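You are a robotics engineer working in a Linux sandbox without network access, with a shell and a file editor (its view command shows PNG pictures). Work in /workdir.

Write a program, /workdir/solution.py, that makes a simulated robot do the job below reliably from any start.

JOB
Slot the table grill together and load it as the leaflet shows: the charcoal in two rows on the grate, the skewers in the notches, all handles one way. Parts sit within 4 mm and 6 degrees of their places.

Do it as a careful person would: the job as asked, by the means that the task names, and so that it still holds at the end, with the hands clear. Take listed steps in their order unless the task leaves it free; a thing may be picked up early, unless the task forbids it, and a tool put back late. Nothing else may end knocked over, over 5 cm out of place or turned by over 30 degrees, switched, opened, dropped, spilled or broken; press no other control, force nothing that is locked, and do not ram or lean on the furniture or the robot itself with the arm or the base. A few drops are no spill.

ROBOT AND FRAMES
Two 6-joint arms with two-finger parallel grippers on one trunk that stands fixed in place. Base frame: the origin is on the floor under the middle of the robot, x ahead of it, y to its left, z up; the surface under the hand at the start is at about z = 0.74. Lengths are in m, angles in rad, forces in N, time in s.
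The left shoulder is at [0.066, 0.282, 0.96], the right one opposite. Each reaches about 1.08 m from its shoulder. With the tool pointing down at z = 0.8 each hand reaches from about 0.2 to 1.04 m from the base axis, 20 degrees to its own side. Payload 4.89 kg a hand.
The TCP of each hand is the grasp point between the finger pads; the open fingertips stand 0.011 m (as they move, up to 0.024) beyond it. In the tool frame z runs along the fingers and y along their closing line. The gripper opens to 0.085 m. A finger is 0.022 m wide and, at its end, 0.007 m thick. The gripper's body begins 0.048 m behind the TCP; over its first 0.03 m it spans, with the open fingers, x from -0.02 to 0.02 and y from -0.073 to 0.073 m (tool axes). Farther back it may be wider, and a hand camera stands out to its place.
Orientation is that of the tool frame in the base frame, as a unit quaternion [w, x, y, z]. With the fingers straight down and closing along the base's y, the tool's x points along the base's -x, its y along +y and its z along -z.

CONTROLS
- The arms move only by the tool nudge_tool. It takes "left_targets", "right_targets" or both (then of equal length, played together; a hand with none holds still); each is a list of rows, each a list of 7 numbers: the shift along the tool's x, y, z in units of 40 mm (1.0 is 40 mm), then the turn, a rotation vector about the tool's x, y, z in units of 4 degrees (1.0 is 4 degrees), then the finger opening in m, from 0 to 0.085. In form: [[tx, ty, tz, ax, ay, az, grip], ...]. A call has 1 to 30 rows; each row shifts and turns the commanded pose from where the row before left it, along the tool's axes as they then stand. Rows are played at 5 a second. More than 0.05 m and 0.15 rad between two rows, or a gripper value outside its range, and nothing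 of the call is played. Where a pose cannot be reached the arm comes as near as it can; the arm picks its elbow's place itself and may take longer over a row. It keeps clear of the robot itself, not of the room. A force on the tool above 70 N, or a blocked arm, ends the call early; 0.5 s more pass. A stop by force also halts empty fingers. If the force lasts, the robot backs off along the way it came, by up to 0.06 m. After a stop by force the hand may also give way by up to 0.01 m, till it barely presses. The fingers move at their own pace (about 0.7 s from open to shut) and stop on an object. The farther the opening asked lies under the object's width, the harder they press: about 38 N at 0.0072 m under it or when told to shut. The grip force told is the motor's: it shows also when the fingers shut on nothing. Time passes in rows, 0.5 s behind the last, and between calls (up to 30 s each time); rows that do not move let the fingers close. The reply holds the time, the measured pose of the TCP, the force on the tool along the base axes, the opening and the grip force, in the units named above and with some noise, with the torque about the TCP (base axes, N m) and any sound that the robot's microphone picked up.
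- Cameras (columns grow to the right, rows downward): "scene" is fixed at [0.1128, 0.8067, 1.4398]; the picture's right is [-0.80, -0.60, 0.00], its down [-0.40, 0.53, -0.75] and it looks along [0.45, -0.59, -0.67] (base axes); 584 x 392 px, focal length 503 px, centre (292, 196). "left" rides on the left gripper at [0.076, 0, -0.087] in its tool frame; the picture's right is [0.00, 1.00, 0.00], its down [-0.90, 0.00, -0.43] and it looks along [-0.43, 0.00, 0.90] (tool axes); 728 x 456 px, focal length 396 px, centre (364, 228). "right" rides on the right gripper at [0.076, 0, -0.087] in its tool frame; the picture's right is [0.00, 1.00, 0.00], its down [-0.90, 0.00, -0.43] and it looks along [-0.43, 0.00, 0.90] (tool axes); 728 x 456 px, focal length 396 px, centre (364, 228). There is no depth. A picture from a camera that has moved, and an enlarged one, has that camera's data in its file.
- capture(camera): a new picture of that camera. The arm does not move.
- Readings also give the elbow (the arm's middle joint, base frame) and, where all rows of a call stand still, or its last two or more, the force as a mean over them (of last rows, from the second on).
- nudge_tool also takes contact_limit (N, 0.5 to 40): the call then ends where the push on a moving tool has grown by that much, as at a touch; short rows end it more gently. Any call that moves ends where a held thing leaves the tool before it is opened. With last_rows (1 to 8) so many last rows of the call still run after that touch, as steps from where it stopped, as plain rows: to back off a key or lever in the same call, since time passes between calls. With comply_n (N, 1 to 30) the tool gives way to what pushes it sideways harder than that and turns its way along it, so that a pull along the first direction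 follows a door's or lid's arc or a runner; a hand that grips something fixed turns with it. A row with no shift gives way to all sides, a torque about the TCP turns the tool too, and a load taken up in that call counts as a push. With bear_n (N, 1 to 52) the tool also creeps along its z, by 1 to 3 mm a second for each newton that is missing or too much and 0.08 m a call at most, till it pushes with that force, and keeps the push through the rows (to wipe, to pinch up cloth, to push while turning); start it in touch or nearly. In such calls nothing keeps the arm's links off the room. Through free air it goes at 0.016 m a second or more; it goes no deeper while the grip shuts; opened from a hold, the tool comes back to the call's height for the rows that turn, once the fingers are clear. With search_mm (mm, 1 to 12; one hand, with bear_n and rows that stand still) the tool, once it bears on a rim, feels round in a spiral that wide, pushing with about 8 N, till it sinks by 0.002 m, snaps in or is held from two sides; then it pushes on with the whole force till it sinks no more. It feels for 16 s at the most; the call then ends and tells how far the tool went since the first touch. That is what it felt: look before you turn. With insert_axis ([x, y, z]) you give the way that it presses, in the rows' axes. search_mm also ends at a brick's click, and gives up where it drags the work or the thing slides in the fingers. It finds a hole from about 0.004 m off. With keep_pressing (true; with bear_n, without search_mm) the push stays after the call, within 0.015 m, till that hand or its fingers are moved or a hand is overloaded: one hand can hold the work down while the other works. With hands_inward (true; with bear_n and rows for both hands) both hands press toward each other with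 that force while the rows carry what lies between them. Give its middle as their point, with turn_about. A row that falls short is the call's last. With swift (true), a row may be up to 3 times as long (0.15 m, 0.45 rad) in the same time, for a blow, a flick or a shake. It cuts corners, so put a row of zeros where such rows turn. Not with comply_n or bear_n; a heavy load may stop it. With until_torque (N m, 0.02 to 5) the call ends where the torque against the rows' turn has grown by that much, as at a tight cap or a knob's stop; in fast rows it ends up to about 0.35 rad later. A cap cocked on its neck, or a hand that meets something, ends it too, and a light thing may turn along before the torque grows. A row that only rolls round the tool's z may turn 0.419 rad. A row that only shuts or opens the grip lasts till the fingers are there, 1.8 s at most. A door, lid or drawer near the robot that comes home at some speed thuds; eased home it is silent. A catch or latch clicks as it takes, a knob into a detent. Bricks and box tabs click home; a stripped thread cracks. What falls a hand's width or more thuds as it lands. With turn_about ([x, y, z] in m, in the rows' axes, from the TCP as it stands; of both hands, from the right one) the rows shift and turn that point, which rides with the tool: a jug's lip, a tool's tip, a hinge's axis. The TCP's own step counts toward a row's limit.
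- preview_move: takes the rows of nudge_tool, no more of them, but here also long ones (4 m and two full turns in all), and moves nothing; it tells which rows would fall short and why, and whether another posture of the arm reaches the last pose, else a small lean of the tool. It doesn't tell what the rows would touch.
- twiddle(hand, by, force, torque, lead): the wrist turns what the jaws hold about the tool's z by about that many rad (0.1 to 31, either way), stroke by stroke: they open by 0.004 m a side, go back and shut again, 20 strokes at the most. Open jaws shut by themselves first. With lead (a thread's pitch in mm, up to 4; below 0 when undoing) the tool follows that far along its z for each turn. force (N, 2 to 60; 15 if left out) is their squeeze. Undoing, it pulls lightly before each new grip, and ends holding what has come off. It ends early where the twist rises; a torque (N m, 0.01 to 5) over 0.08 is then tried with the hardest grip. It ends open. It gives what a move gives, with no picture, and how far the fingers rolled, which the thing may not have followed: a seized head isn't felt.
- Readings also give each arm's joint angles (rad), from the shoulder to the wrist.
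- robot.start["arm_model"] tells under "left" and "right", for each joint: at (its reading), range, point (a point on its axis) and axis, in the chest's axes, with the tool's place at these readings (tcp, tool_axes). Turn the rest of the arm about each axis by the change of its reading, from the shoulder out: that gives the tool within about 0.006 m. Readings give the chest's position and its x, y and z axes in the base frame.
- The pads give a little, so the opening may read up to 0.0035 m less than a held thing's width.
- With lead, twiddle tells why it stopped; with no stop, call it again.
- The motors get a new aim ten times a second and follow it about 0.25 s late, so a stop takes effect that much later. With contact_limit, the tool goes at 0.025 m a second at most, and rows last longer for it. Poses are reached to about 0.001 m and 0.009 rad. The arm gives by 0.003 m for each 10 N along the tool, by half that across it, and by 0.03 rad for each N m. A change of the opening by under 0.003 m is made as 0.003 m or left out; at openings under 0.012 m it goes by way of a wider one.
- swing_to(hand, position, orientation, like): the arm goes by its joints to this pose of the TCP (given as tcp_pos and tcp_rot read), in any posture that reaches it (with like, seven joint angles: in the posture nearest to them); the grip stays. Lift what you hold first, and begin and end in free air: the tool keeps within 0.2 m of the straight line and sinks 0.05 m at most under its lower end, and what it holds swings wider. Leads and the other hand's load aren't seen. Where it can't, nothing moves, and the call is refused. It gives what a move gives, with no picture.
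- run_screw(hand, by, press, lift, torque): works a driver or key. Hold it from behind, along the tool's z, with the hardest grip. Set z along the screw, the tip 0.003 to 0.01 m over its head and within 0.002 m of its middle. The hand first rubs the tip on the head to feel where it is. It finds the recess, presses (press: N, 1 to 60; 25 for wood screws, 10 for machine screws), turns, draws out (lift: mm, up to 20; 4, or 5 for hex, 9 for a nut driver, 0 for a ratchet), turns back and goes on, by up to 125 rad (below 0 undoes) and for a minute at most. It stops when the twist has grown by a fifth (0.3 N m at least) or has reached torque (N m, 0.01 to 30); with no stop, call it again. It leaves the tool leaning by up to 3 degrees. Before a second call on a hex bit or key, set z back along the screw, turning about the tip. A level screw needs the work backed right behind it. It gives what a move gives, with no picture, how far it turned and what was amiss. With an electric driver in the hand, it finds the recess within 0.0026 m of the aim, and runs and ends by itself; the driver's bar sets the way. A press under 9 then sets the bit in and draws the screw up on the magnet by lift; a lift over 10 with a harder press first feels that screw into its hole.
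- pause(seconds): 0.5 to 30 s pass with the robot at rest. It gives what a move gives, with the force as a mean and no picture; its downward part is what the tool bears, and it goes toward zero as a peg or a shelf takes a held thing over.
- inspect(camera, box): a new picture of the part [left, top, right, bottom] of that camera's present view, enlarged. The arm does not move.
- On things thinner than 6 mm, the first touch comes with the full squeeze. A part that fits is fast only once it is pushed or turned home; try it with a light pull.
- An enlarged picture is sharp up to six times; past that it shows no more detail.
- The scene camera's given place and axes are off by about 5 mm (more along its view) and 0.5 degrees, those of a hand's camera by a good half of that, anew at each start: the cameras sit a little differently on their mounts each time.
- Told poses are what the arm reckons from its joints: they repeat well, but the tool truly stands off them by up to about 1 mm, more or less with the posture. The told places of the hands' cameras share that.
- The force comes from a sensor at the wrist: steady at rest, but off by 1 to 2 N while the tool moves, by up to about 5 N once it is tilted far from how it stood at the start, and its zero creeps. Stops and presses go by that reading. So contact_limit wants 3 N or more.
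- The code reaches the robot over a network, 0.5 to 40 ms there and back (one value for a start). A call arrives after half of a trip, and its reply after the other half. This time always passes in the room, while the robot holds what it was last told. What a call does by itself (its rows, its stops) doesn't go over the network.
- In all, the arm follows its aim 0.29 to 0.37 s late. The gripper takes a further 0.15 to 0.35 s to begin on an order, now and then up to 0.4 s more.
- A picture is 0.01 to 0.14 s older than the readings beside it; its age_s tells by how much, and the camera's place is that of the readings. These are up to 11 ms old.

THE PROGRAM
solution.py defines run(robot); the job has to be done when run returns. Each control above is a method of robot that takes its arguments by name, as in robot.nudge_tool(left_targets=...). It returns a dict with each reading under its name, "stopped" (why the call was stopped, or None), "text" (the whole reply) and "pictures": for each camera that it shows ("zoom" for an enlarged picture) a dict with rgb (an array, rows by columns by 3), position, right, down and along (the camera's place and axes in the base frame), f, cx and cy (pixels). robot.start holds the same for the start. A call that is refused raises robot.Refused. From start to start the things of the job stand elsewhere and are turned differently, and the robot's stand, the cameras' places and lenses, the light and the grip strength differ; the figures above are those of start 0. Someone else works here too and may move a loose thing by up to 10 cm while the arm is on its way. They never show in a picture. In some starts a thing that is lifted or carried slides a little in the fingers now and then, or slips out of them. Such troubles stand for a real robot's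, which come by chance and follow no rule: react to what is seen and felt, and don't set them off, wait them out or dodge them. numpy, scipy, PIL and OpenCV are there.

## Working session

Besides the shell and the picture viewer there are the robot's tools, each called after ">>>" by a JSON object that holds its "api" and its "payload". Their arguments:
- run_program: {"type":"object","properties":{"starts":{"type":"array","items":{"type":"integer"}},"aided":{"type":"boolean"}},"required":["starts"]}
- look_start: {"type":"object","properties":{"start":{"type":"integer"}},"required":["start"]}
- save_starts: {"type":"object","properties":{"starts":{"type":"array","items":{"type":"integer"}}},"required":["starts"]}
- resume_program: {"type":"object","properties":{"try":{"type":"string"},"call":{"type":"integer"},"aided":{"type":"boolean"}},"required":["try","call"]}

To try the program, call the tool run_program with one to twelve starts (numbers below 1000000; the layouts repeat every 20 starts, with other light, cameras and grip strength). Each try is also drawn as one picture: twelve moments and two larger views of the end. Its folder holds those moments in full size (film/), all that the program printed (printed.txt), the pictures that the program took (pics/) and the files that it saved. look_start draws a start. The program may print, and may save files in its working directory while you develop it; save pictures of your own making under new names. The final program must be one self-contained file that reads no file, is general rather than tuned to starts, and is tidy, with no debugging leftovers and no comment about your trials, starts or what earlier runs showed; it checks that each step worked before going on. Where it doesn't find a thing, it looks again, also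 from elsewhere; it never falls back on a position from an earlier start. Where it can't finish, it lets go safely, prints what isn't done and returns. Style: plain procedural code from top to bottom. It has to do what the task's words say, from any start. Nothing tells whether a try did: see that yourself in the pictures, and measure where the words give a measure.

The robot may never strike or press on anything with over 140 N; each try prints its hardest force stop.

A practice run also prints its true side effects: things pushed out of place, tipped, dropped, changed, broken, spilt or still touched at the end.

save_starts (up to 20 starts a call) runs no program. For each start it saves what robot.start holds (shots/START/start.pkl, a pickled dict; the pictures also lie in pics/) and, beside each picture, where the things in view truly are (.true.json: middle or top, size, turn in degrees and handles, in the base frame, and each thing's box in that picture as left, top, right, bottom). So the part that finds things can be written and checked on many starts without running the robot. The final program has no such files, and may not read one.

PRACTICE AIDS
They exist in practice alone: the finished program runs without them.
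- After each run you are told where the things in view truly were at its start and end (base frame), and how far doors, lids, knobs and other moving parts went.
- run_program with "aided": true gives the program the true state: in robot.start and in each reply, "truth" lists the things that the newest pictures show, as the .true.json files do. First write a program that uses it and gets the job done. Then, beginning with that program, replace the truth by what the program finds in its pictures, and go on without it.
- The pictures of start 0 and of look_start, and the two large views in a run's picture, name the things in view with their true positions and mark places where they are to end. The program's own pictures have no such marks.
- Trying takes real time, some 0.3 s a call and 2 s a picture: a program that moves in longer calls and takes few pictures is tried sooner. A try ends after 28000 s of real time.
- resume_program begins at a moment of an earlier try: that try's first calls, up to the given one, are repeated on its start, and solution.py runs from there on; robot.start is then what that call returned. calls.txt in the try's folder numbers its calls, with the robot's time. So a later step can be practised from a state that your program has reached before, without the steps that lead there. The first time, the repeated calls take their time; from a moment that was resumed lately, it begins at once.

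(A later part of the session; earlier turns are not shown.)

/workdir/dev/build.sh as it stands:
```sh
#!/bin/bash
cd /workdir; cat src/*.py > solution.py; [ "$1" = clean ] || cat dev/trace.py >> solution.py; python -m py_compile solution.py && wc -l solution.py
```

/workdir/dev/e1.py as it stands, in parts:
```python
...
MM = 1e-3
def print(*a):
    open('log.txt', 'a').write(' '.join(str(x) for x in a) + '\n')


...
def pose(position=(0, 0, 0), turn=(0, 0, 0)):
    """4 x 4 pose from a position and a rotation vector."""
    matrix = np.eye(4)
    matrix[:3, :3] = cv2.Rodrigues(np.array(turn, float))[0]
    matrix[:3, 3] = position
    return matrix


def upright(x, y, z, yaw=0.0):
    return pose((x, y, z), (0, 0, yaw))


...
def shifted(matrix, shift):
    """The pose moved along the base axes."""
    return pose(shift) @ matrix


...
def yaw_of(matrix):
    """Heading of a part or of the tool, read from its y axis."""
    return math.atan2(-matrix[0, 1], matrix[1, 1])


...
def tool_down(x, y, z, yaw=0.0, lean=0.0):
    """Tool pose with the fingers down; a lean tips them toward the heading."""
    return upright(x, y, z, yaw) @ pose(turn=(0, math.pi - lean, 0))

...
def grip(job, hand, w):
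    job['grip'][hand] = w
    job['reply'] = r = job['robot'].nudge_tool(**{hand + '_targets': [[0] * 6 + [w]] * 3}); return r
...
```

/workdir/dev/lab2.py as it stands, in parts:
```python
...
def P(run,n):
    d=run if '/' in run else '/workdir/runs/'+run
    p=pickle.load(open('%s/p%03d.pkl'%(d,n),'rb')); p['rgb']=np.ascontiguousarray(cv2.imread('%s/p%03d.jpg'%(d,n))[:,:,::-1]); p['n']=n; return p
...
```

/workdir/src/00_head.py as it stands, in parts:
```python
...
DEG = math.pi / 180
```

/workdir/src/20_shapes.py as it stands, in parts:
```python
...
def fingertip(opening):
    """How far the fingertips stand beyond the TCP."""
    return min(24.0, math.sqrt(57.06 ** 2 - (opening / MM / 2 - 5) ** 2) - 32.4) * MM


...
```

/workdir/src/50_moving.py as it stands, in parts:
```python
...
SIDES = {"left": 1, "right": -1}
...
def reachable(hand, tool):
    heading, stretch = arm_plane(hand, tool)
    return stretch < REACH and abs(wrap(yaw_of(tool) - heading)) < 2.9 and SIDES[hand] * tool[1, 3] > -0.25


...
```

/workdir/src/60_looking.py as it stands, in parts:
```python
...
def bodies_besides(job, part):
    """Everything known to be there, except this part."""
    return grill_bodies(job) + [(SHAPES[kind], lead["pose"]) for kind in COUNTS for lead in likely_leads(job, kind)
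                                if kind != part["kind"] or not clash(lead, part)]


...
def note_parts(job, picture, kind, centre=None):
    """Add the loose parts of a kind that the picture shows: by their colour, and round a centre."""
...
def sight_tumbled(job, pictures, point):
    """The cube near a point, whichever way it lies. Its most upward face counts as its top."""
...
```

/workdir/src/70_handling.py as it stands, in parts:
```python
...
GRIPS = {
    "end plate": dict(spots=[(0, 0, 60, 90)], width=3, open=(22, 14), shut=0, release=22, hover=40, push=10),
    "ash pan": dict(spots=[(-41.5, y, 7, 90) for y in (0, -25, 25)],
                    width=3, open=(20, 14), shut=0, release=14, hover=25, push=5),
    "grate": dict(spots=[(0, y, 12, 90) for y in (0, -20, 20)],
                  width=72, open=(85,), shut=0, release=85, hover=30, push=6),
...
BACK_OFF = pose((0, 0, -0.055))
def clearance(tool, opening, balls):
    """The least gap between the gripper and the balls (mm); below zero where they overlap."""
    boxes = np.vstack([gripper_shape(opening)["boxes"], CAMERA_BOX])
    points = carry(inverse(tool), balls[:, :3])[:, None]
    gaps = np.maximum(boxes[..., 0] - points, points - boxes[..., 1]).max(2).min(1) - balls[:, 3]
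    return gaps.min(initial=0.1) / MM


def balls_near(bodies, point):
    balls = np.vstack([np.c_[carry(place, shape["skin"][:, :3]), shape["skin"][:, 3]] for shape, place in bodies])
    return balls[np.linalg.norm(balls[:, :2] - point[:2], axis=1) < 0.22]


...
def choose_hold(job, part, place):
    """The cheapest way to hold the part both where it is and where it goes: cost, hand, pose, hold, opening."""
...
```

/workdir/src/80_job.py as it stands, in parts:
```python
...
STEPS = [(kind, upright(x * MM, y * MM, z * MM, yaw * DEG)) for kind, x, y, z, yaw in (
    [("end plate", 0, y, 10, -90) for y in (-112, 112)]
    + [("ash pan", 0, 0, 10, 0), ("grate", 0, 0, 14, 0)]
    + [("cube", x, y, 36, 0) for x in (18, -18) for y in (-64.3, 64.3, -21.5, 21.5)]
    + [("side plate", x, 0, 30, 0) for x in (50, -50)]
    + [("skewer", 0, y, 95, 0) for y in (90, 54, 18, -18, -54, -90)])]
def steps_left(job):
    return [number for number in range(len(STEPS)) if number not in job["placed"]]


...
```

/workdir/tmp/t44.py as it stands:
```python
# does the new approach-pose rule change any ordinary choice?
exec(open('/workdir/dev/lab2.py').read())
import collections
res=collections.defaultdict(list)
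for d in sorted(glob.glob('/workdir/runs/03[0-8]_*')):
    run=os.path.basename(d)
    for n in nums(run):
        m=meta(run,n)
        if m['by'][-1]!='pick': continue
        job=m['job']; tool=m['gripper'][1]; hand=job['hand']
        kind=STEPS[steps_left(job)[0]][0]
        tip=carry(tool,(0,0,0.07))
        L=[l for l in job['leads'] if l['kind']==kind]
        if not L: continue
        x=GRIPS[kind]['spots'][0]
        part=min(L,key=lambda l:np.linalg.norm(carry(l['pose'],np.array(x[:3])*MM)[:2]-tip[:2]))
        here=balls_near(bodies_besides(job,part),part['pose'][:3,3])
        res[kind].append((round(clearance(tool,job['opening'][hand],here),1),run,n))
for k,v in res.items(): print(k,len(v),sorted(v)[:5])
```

```bash
cd /workdir && cat > tmp/t45.py <<'E'
exec(open('/workdir/dev/lab2.py').read())
run='039_start483'
views=[P(run,k) for k in (176,177,178)]; job=views[-1]['job']
part=sight_tumbled(job,views,np.array([0.519,0.068,0.75]))
print(part['rating'],part['pose'][:3,2]*100,[(l['kind'],np.round(l['pose'][:3,3]*1000),round(l['rating'],2)) for l in job['leads'] if l['kind']=='cube'],len(job['blocked']))
place=STEPS[steps_left(job)[0]][1]
w=choose_hold(job,part,place); print(w['cost'])
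for p in views: note_parts(job,p,'cube')
print([(l['kind'],np.round(l['pose'][:3,3]*1000),round(l['rating'],2)) for l in job['leads'] if l['kind']=='cube'])
here=balls_near(bodies_besides(job,part),part['pose'][:3,3]); goal=job['base']@place; grip=GRIPS['cube']
for lean,(x,y,z,yaw),flip in itertools.product((0,24,-24),(grip['spots'][0],grip['spots'][2]),(0,180)):
    hold = (tool_down(x * MM, y * MM, (z + 0.1 * abs(lean)) * MM, (yaw + flip) * DEG, lean * DEG) @ pose((0, 0, -fingertip(grip["width"] * MM))))
    for turn in range(4):
        g=part['pose']@upright(0,0,0,turn*math.pi/2)@hold
        if abs(g[2,1])<0.2 and g[2,2]<-0.7: print(lean,yaw+flip,turn,'tilt %.0f yaw %.0f'%(math.acos(-g[2,2])/DEG,yaw_of(g)/DEG),[[int(reachable(h,t)) for t in (g,g@BACK_OFF,goal@hold,shifted(goal@hold,(0,0,0.032)))] for h in SIDES],round(clearance(g@BACK_OFF,0.04,here),1),round(clearance(g,0.04,here),1))
E
python tmp/t45.py; sed -n '/def reachable/,/^def leaned_in/p' src/50_moving.py; awk '$1>=660 && $1<752' runs/039_start483/log.txt | grep -v "^ *~\|KeyErr\|^$" | cut -c1-160
```

```text
0.7587867572533016 [54.6 -1.  83.8] [] 0
inf
[]
0 0 0 tilt 33 yaw -179 [[1, 1, 1, 1], [1, 1, 1, 1]] -6.7 -19.6
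0 0 2 tilt 33 yaw 1 [[1, 1, 1, 1], [1, 1, 1, 1]] -6.7 -19.6
0 180 0 tilt 33 yaw 1 [[1, 1, 1, 1], [1, 1, 1, 1]] -6.7 -19.6
0 180 2 tilt 33 yaw -179 [[1, 1, 1, 1], [1, 1, 1, 1]] -6.7 -19.6
0 90 1 tilt 33 yaw 1 [[1, 1, 1, 1], [1, 1, 1, 1]] -6.7 -19.6
0 90 3 tilt 33 yaw -179 [[1, 1, 1, 1], [1, 1, 1, 1]] -6.7 -19.6
0 270 1 tilt 33 yaw -179 [[1, 1, 1, 1], [1, 1, 1, 1]] -6.7 -19.6
0 270 3 tilt 33 yaw 1 [[1, 1, 1, 1], [1, 1, 1, 1]] -6.7 -19.6
24 0 2 tilt 9 yaw 1 [[1, 1, 1, 1], [1, 1, 1, 1]] -4.3 -13.3
24 180 0 tilt 9 yaw 1 [[1, 1, 1, 1], [1, 1, 1, 1]] -4.3 -13.3
24 90 1 tilt 9 yaw 1 [[1, 1, 1, 1], [1, 1, 1, 1]] -4.3 -13.3
24 270 3 tilt 9 yaw 1 [[1, 1, 1, 1], [1, 1, 1, 1]] -4.3 -13.3
-24 0 0 tilt 9 yaw -179 [[1, 1, 1, 1], [1, 1, 1, 1]] -4.3 -13.3
-24 180 2 tilt 9 yaw -179 [[1, 1, 1, 1], [1, 1, 1, 1]] -4.3 -13.3
-24 90 3 tilt 9 yaw -179 [[1, 1, 1, 1], [1, 1, 1, 1]] -4.3 -13.3
-24 270 1 tilt 9 yaw -179 [[1, 1, 1, 1], [1, 1, 1, 1]] -4.3 -13.3
def reachable(hand, tool):
    heading, stretch = arm_plane(hand, tool)
    return stretch < REACH and abs(wrap(yaw_of(tool) - heading)) < 2.9 and SIDES[hand] * tool[1, 3] > -0.25


def leaned_in(hand, tool, point=None):
 685 p121 leads {'cube': [0.77]}
 685 p121   SEARCH cube 1 [('[512 68 745.1 y1.1 t32.4]', 0.8)]
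 703 p124   look left cube 0.80 [512 68 746.1 y0.7 t32.4] err [-0.7  1.1 -1.3] ty-0.3 tt54
 703 p124 traceerr b['hand'] + '_width'] / MM), _err(part['kind'], h['grasp'] @ h['pose']) if h else '')
 713 p127   SEARCH cube 0 [('[519 68 743.2 y0.2 t0.0]', 0.78)]
 719 p130   look left cube 0.82 [511 68 746.3 y-178.9 t33.0] err [-0.8  1.2 -1.2] ty0.1 tt54
 719 p130 traceerr b['hand'] + '_width'] / MM), _err(part['kind'], h['grasp'] @ h['pose']) if h else '')
 729 p133   SEARCH cube 0 [('[519 68 743.3 y0.1 t0.0]', 0.78)]
 736 p136   look left cube 0.81 [512 68 746.0 y-179.1 t32.9] err [-0.6  1.1 -1.5] ty-0.1 tt54
 736 p136 traceerr b['hand'] + '_width'] / MM), _err(part['kind'], h['grasp'] @ h['pose']) if h else '')
 746 p139   SEARCH cube 0 [('[518 68 743.3 y0.3 t0.0]', 0.71)]
```

```bash
cd /workdir && sed -i "s/runs\/03\[0-8\]_\*/runs\/03[0-79]_*/" tmp/t44.py && python tmp/t44.py | sed 's/np.float64//g' | grep cube; dev/build.sh clean && mkdir -p snap/040 && cp src/*.py snap/040/ && awk 'length>120' solution.py; grep -n -i "truth\|_log\|open(\|pickle\|imwrite\|trial\|start [0-9]" solution.py; python -m pyflakes solution.py 2>&1 | head; sed -n 1,40p solution.py; sed -n '/^def narrow_down/,/^def search/p' solution.py
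```

```text
cube 286 [((3.7), '039_start486', 54), ((9.0), '039_start489', 67), ((13.5), '039_start480', 52), ((14.4), '039_start486', 129), ((16.3), '037_start481', 68)]
1358 solution.py
412:        def misses(trial):
415:                                   in zip(scenes_of(trial), marks)])
python3.13: No module named pyflakes
"""Slot the table grill together and load it with charcoal and skewers.

The hand cameras survey the table and are calibrated on the grill's base. Parts are located by laying models of
their edges over the pictures. Each step of the leaflet is then: find the part, look again from close by, pick it,
measure it in the hand, lower it under a force limit, and check it in its place.
"""

import collections
import itertools
import math

import cv2
import numpy as np
from scipy.optimize import least_squares
from scipy.spatial.transform import Rotation

MM = 0.001
DEG = math.pi / 180


# ---------------------------------------------------------------- poses

def pose(position=(0, 0, 0), turn=(0, 0, 0)):
    """4 x 4 pose from a position and a rotation vector."""
    matrix = np.eye(4)
    matrix[:3, :3] = cv2.Rodrigues(np.array(turn, float))[0]
    matrix[:3, 3] = position
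    return matrix


def upright(x, y, z, yaw=0.0):
    return pose((x, y, z), (0, 0, yaw))


def inverse(matrix):
    return np.linalg.inv(matrix)


def carry(matrix, points):
    return np.asarray(points, float) @ matrix[:3, :3].T + matrix[:3, 3]
def narrow_down(job, pictures, kind, places, spreads):
    """The best sighting from several guesses. Each later spread is searched round the two best so far."""
    parts = []
    for spread in spreads:
        parts += [sight(job, pictures, kind, place, spread) for place in places]
        parts.sort(key=lambda part: -part["rating"])
        places = [part["pose"] for part in parts[:2]]
    return parts[0]


def sight_fallen(job, pictures, kind, guess, bar):
    """A pan or grate that lies well off a guess or leans on something, if one is rated above the bar."""
    if kind not in TRAYS or bar > 0.83:
        return None
    level = upright(*guess[:2, 3], TABLE + 0.016, yaw_of(guess))
    places = [level @ pose((0, 0, 0.7 * abs(roll) * MM), (0, roll * DEG, 0)) for roll in (0, 18, -18, 36, -36)]
    spreads = (35, 40, 10, 7, 10, 12), (14, 20, 16, 6, 14, 6), (8, 10, 10, 4, 9, 3), (4, 5, 5, 2, 5, 2)
    part = narrow_down(job, pictures, kind, places, spreads)
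    return part if part["rating"] > max(bar, LOOKS[kind]["trust"] + 0.12) else None


def sight_tumbled(job, pictures, point):
    """The cube near a point, whichever way it lies. Its most upward face counts as its top."""
    middle, tilts = pose((*point[:2], TABLE + 0.019)), np.array([-30, 0, 30]) * DEG
    places = [middle @ pose(turn=(roll, pitch, 0)) @ upright(0, 0, -0.0125, yaw)
              for roll, pitch, yaw in itertools.product(tilts, tilts, (0, 45 * DEG))]
    spreads = (16, 16, 7, 17, 17, 23), (12, 12, 6, 14, 14, 14), (6, 6, 4, 8, 8, 8)
    part = narrow_down(job, pictures, "cube", places, spreads)
    frames = [middle_of("cube", part["pose"]) @ pose(turn=turn) for turn in Rotation.create_group("O").as_rotvec()]
    return dict(part, pose=max(frames, key=lambda frame: frame[2, 2]) @ pose((0, 0, -0.0125)))


def sight_cube(job, pictures, guess):
    """The cube near a guess. Unless it plainly stands level, two more pictures are added, from either side."""
    part = sight(job, pictures, "cube", guess, LOOKS["cube"]["near"])
    x, y, z = point = middle_of("cube", guess)[:3, 3]
    if (part["rating"] > 0.8 and guess[2, 2] > 0.99) or on_grill(job, "cube", guess):
        return part
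    pictures += [look_from(job, tool_down(x + 0.01, y + aside, z + 0.19), point) for aside in (-0.08, 0.08)]
    part, tumbled = sight(job, pictures, "cube", guess, LOOKS["cube"]["near"]), sight_tumbled(job, pictures, point)
    if tumbled["rating"] > part["rating"] + 0.03 and tumbled["pose"][2, 3] > TABLE - 0.002:
        part = tumbled
    # So many views seldom agree by chance, so a fainter outline is enough.
    return dict(part, rating=part["rating"] + 0.06)


def views_of(job, lead):
    """Pictures of a lead from above: two for a part on the grill, and two for a skewer, with both its ends in view."""
    x, y, z = point = middle_of(lead["kind"], lead["pose"])[:3, 3]
    take_hand(job, hand_for(job, point))
    if lead["kind"] != "skewer":
        asides = (-0.05, 0.05) if over_grill(job, point) else (0,)
        return [look_from(job, tool_down(x - 0.015, y + aside, z + 0.21), point) for aside in asides]
    across = upright(*lead["pose"][:3, 3], wrap(yaw_of(lead["pose"]) + math.pi / 2, math.pi))
    return [look_from(job, across @ tool_down(ahead, 0, 0.19), point) for ahead in (-0.05, 0.05)]


def look_at(job, lead):
    """Look at a lead and renew the leads of its kind; gives the part if it is still there."""
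    kind, pictures = lead["kind"], views_of(job, lead)
    forget(job, lead)
    if kind == "skewer":
        part = sight_skewer(job, pictures, lead["pose"])
    elif kind == "cube":
        part = sight_cube(job, pictures, lead["pose"])
        job["leads"] = [other for other in job["leads"]
                        if other["kind"] != kind or over_grill(job, other["pose"][:3, 3])
                        or core_share(pictures[0], kind, other["pose"], None) < 1]
    else:
        part = sight(job, pictures, kind, lead["pose"], LOOKS[kind]["near"])
        part = sight_fallen(job, pictures, kind, lead["pose"], part["rating"] + 0.03) or part
    found = part["rating"] > LOOKS[kind]["trust"]
    for picture in pictures:
        note_parts(job, picture, kind, None if found else lead["pose"])
    if not found:
        return None
    forget(job, part)
    job["leads"] = best_apart(job["leads"] + [part])
    return part


def note_fallen_cubes(job, pictures):
    """Add the cubes that lean on something or lie on the base: each dark place is tried in its nearest views."""
    points, bodies = grid_at(22)[::10, ::10], grill_bodies(job)
    seen, dark = (np.array([colour_at(picture, colour, points).ravel() for picture in pictures]).T
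                  for colour in (None, "dark"))
    for point, sights, hits in zip(points.reshape(-1, 3), seen, dark):
        if hits.sum() <= max(1, sights.sum() / 2) or on_grill(job, "cube", pose(point)):
            continue
        views = sorted(itertools.compress(pictures, hits), key=lambda view: math.dist(view["camera"][:3, 3], point))[:3]
        for yaw in (0, 45 * DEG):
            guess = upright(*point[:2], TABLE + 7 * MM, yaw)
            spread, pivot = (11, 11, 3, 25, 25, 23), middle_of("cube", guess)
            place, share = match(views, SHAPES["cube"], guess, spread, bodies, pivot)
            rating = share * core_share(views[0], "cube", place, "dark")
            if rating > LOOKS["cube"]["trust"]:
                job["leads"] = best_apart(job["leads"] + [dict(kind="cube", pose=place, rating=rating)])


def search(job, kind, thorough):
```

```bash
cd /workdir && cat src/50_moving.py; cat tmp/meas.py; head -c 700 tmp/m035.txt; echo; cat tmp/seq.py
```

```text
# ---------------------------------------------------------------- moving the arms
# The job is a dict: robot; reading (the last reply); opening and mount (camera correction) of each hand; hand (the
# one at work); base and rack (their poses); leads (loose parts seen); last seen (a pose for each kind); placed (kind
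# and place of each step that is done); blocked (grips that met something); held (the part in the hand).

SIDES = {"left": 1, "right": -1}
PARKED = {hand: tool_down(0.40, 0.52 * side, 1.06) for hand, side in SIDES.items()}
CRUISE = 0.96
WIDE = 0.085
REACH = 0.80


def tool_of(job, hand=None):
    hand = hand or job["hand"]
    tool = pose(job["reading"][hand + "_tcp_pos"])
    tool[:3, :3] = Rotation.from_quat(np.roll(job["reading"][hand + "_tcp_rot"], -1)).as_matrix()
    return tool


def arm_plane(hand, tool):
    """Heading of the plane that the arm bends in, and how far the arm is stretched."""
    x, y, z = carry(tool, (0, 0, -0.242)) - (0.06, 0.42 * SIDES[hand], 0.96)
    radius = math.sqrt(max(x * x + y * y - 0.134 ** 2, 0.01))
    return math.atan2(y, x) + SIDES[hand] * math.atan2(0.134, radius), math.hypot(radius - 0.1, z)


def reachable(hand, tool):
    heading, stretch = arm_plane(hand, tool)
    return stretch < REACH and abs(wrap(yaw_of(tool) - heading)) < 2.9 and SIDES[hand] * tool[1, 3] > -0.25


def leaned_in(hand, tool, point=None):
    """The tool pose, leaned toward the shoulder about a point (or the TCP) till the arm reaches it."""
    point = tool[:3, 3] if point is None else np.asarray(point)
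    heading = arm_plane(hand, tool)[0]
    for lean in np.arange(0, 36, 3) * DEG:
        leaned = pose(point, (lean * math.sin(heading), -lean * math.cos(heading), 0)) @ pose(-point) @ tool
        if arm_plane(hand, leaned)[1] < REACH:
            break
    return leaned


def rows_between(hand, start, goal, step):
    """Rows along a straight line; the wrist turns the way round that keeps it within its range."""
    first, last = (arm_plane(hand, tool)[0] for tool in (start, goal))
    spin = last + wrap(yaw_of(goal) - last) - first - wrap(yaw_of(start) - first)
    tilt = turn_of(inverse(upright(0, 0, 0, spin) @ start) @ goal)
    spin, tilt = spin * (abs(spin) > 0.2 * DEG), tilt * (np.linalg.norm(tilt) > 0.25 * DEG)
    shift = (goal - start)[:3, 3]
    count = math.ceil(max(np.linalg.norm(shift) / step, (abs(spin) + np.linalg.norm(tilt)) / min(0.12, 8 * step), 1))
    rows, here = [], start
    for share in np.arange(1, count + 1) / count:
        there = upright(0, 0, 0, spin * share) @ start @ pose(turn=tilt * share)
        there[:3, 3] = start[:3, 3] + np.round(shift * share, 4)
        row = inverse(here) @ there
        rows.append([*(row[:3, 3] / 0.04).tolist(), *(turn_of(row) / (4 * DEG)).tolist()])
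        here = there
    return rows, here


def move(job, goals, opening=None, step=0.035, rest=1, **options):
    """Take the working hand through the poses; tells whether nothing stopped it."""
    hand, rows, here = job["hand"], [], tool_of(job)
    if opening is not None:
        job["opening"][hand] = opening
    for goal in goals:
        more, here = rows_between(hand, here, goal, step)
        rows += more
    rows = [row + [job["opening"][hand]] for row in rows + [[0.0] * 6] * rest]
    for first in range(0, len(rows), 30):
        job["reading"] = job["robot"].nudge_tool(**{hand + "_targets": rows[first:first + 30]}, **options)
        if job["reading"]["stopped"]:
            return False
    return True


def set_opening(job, opening):
    move(job, [], opening, rest=3)


def travel(job, goal, opening=None):
    """Go to a pose, high over everything if it is not near; tells whether the hand got there."""
    for _ in range(3):
        here, way = tool_of(job), []
        if np.linalg.norm((goal - here)[:2, 3]) > 0.02 or gap_between(here, goal)[1] > 20 * DEG:
            way = [leaned_in(job["hand"], shifted(end, (0, 0, CRUISE - end[2, 3])))
                   for end in (here, goal) if end[2, 3] < CRUISE - 0.005]
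        free = move(job, way + [goal], opening, rest=2)
        distance, angle = gap_between(tool_of(job), goal)
        if distance < 0.004 and angle < 2 * DEG:
            return True
        if not free:
            return False
    return False


def park(job):
    if not (travel(job, PARKED[job["hand"]], WIDE) or travel(job, PARKED[job["hand"]])):
        raise RuntimeError(f"the {job['hand']} arm does not get out of the way")


def take_hand(job, hand):
    """Make this the working hand; the other is parked first."""
    if hand != job["hand"]:
        park(job)
        job["hand"] = hand
import sys, numpy as np
G={'E':[(0,s*112,792) for s in(-1,1)],'S':[(s*50,0,807) for s in(-1,1)],'P':[(0,0,760)],'G':[(0,0,777)],
   'C':[(s*18,y,788) for s in(-1,1) for y in(-64.5,-21.5,21.5,64.5)],'K':[(-24,y,835) for y in range(-90,91,36)]}
for line in open(sys.argv[1]):
    n,rest=line.split(' ',1); it=[(p.split()[0],np.array(p.split()[1:],float)) for p in rest.split('|')]
    b=it[0][1]; a=np.radians(b[3]+90); R=np.array([[np.cos(a),np.sin(a)],[-np.sin(a),np.cos(a)]]); out=[]
    for k in G:
        e=[];t=[];used=set()
        for kk,v in it:
            if kk!=k: continue
            c=np.r_[R@(v[:2]-b[:2]),v[2]]; d=[np.linalg.norm(c-g) for g in G[k]]; used.add(int(np.argmin(d))); e.append(min(d)); t.append(abs((v[3]-b[3]+45)%90-45))
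        out.append('%s%d %.1fmm/%d°'%(k,len(used),max(e),max(t)))
    print(n,'  '.join(out))
500 B 601 127 753 -87|E 595 239 792 -177|S 551 124 807 93|E 607 15 792 -177|S 651 130 807 93|P 600 127 760 93|G 601 127 777 93|C 584 104 788 -87|C 620 106 788 -87|C 622 64 788 -177|C 580 191 788 94|C 583 148 788 -87|C 616 150 788 -87|C 615 192 788 -177|C 587 62 788 -178|K 575 143 835 -87
501 B 609 -13 753 -92|E 605 -125 792 -2|S 659 -15 807 88|E 612 99 792 -2|S 559 -11 807 88|P 608 -13 760 88|G 609 -13 777 88|C 591 -33 788 -2|C 627 9 788 -92|C 629 51 788 -2|C 593 9 788 178|C 593 52 788 179|C 590 -76 788 -92|C 627 -35 788 -92|C 625 -77 788 -2|K 586 77 835 -92
502 B 659 130 753 -90|E 658 242 793 0|S 709 130 807 -90|E 659 18 793 0|S 608 130 807 -90|P 658 130 760 90|G 659 132 777 -90|C 641 150 7
import glob,cv2,numpy as np,sys
def seq(run,pat,before=1,after=4):
    f=sorted(glob.glob('/workdir/runs/%s/pics/*.png'%run)); n=[int(x.split('/')[-1][:3]) for x in f]
    s=''.join(chr(ord('a')+min(b-a,25)) for a,b in zip(n,n[1:])); i=s.index(pat,26)
    return [(run[-3:]+':%d'%n[k],f[k]) for k in range(i-before+1,min(len(f),i+after+1))]
def show(L,cols=4,sc=0.5):
    ims=[]
    for lab,f in L:
        im=cv2.resize(cv2.imread(f),None,fx=sc,fy=sc,interpolation=cv2.INTER_AREA); cv2.putText(im,lab,(4,16),0,0.55,(0,255,255),2); ims.append(im)
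    while len(ims)%cols: ims.append(np.zeros_like(ims[0]))
    cv2.imwrite('/workdir/tmp/v.png',np.vstack([np.hstack(ims[i:i+cols]) for i in range(0,len(ims),cols)]))
if __name__=='__main__':
    show(seq('035_start505','iccgch',1,3)+seq('035_start505','ccfccfccfccfcdg',1,15))
```

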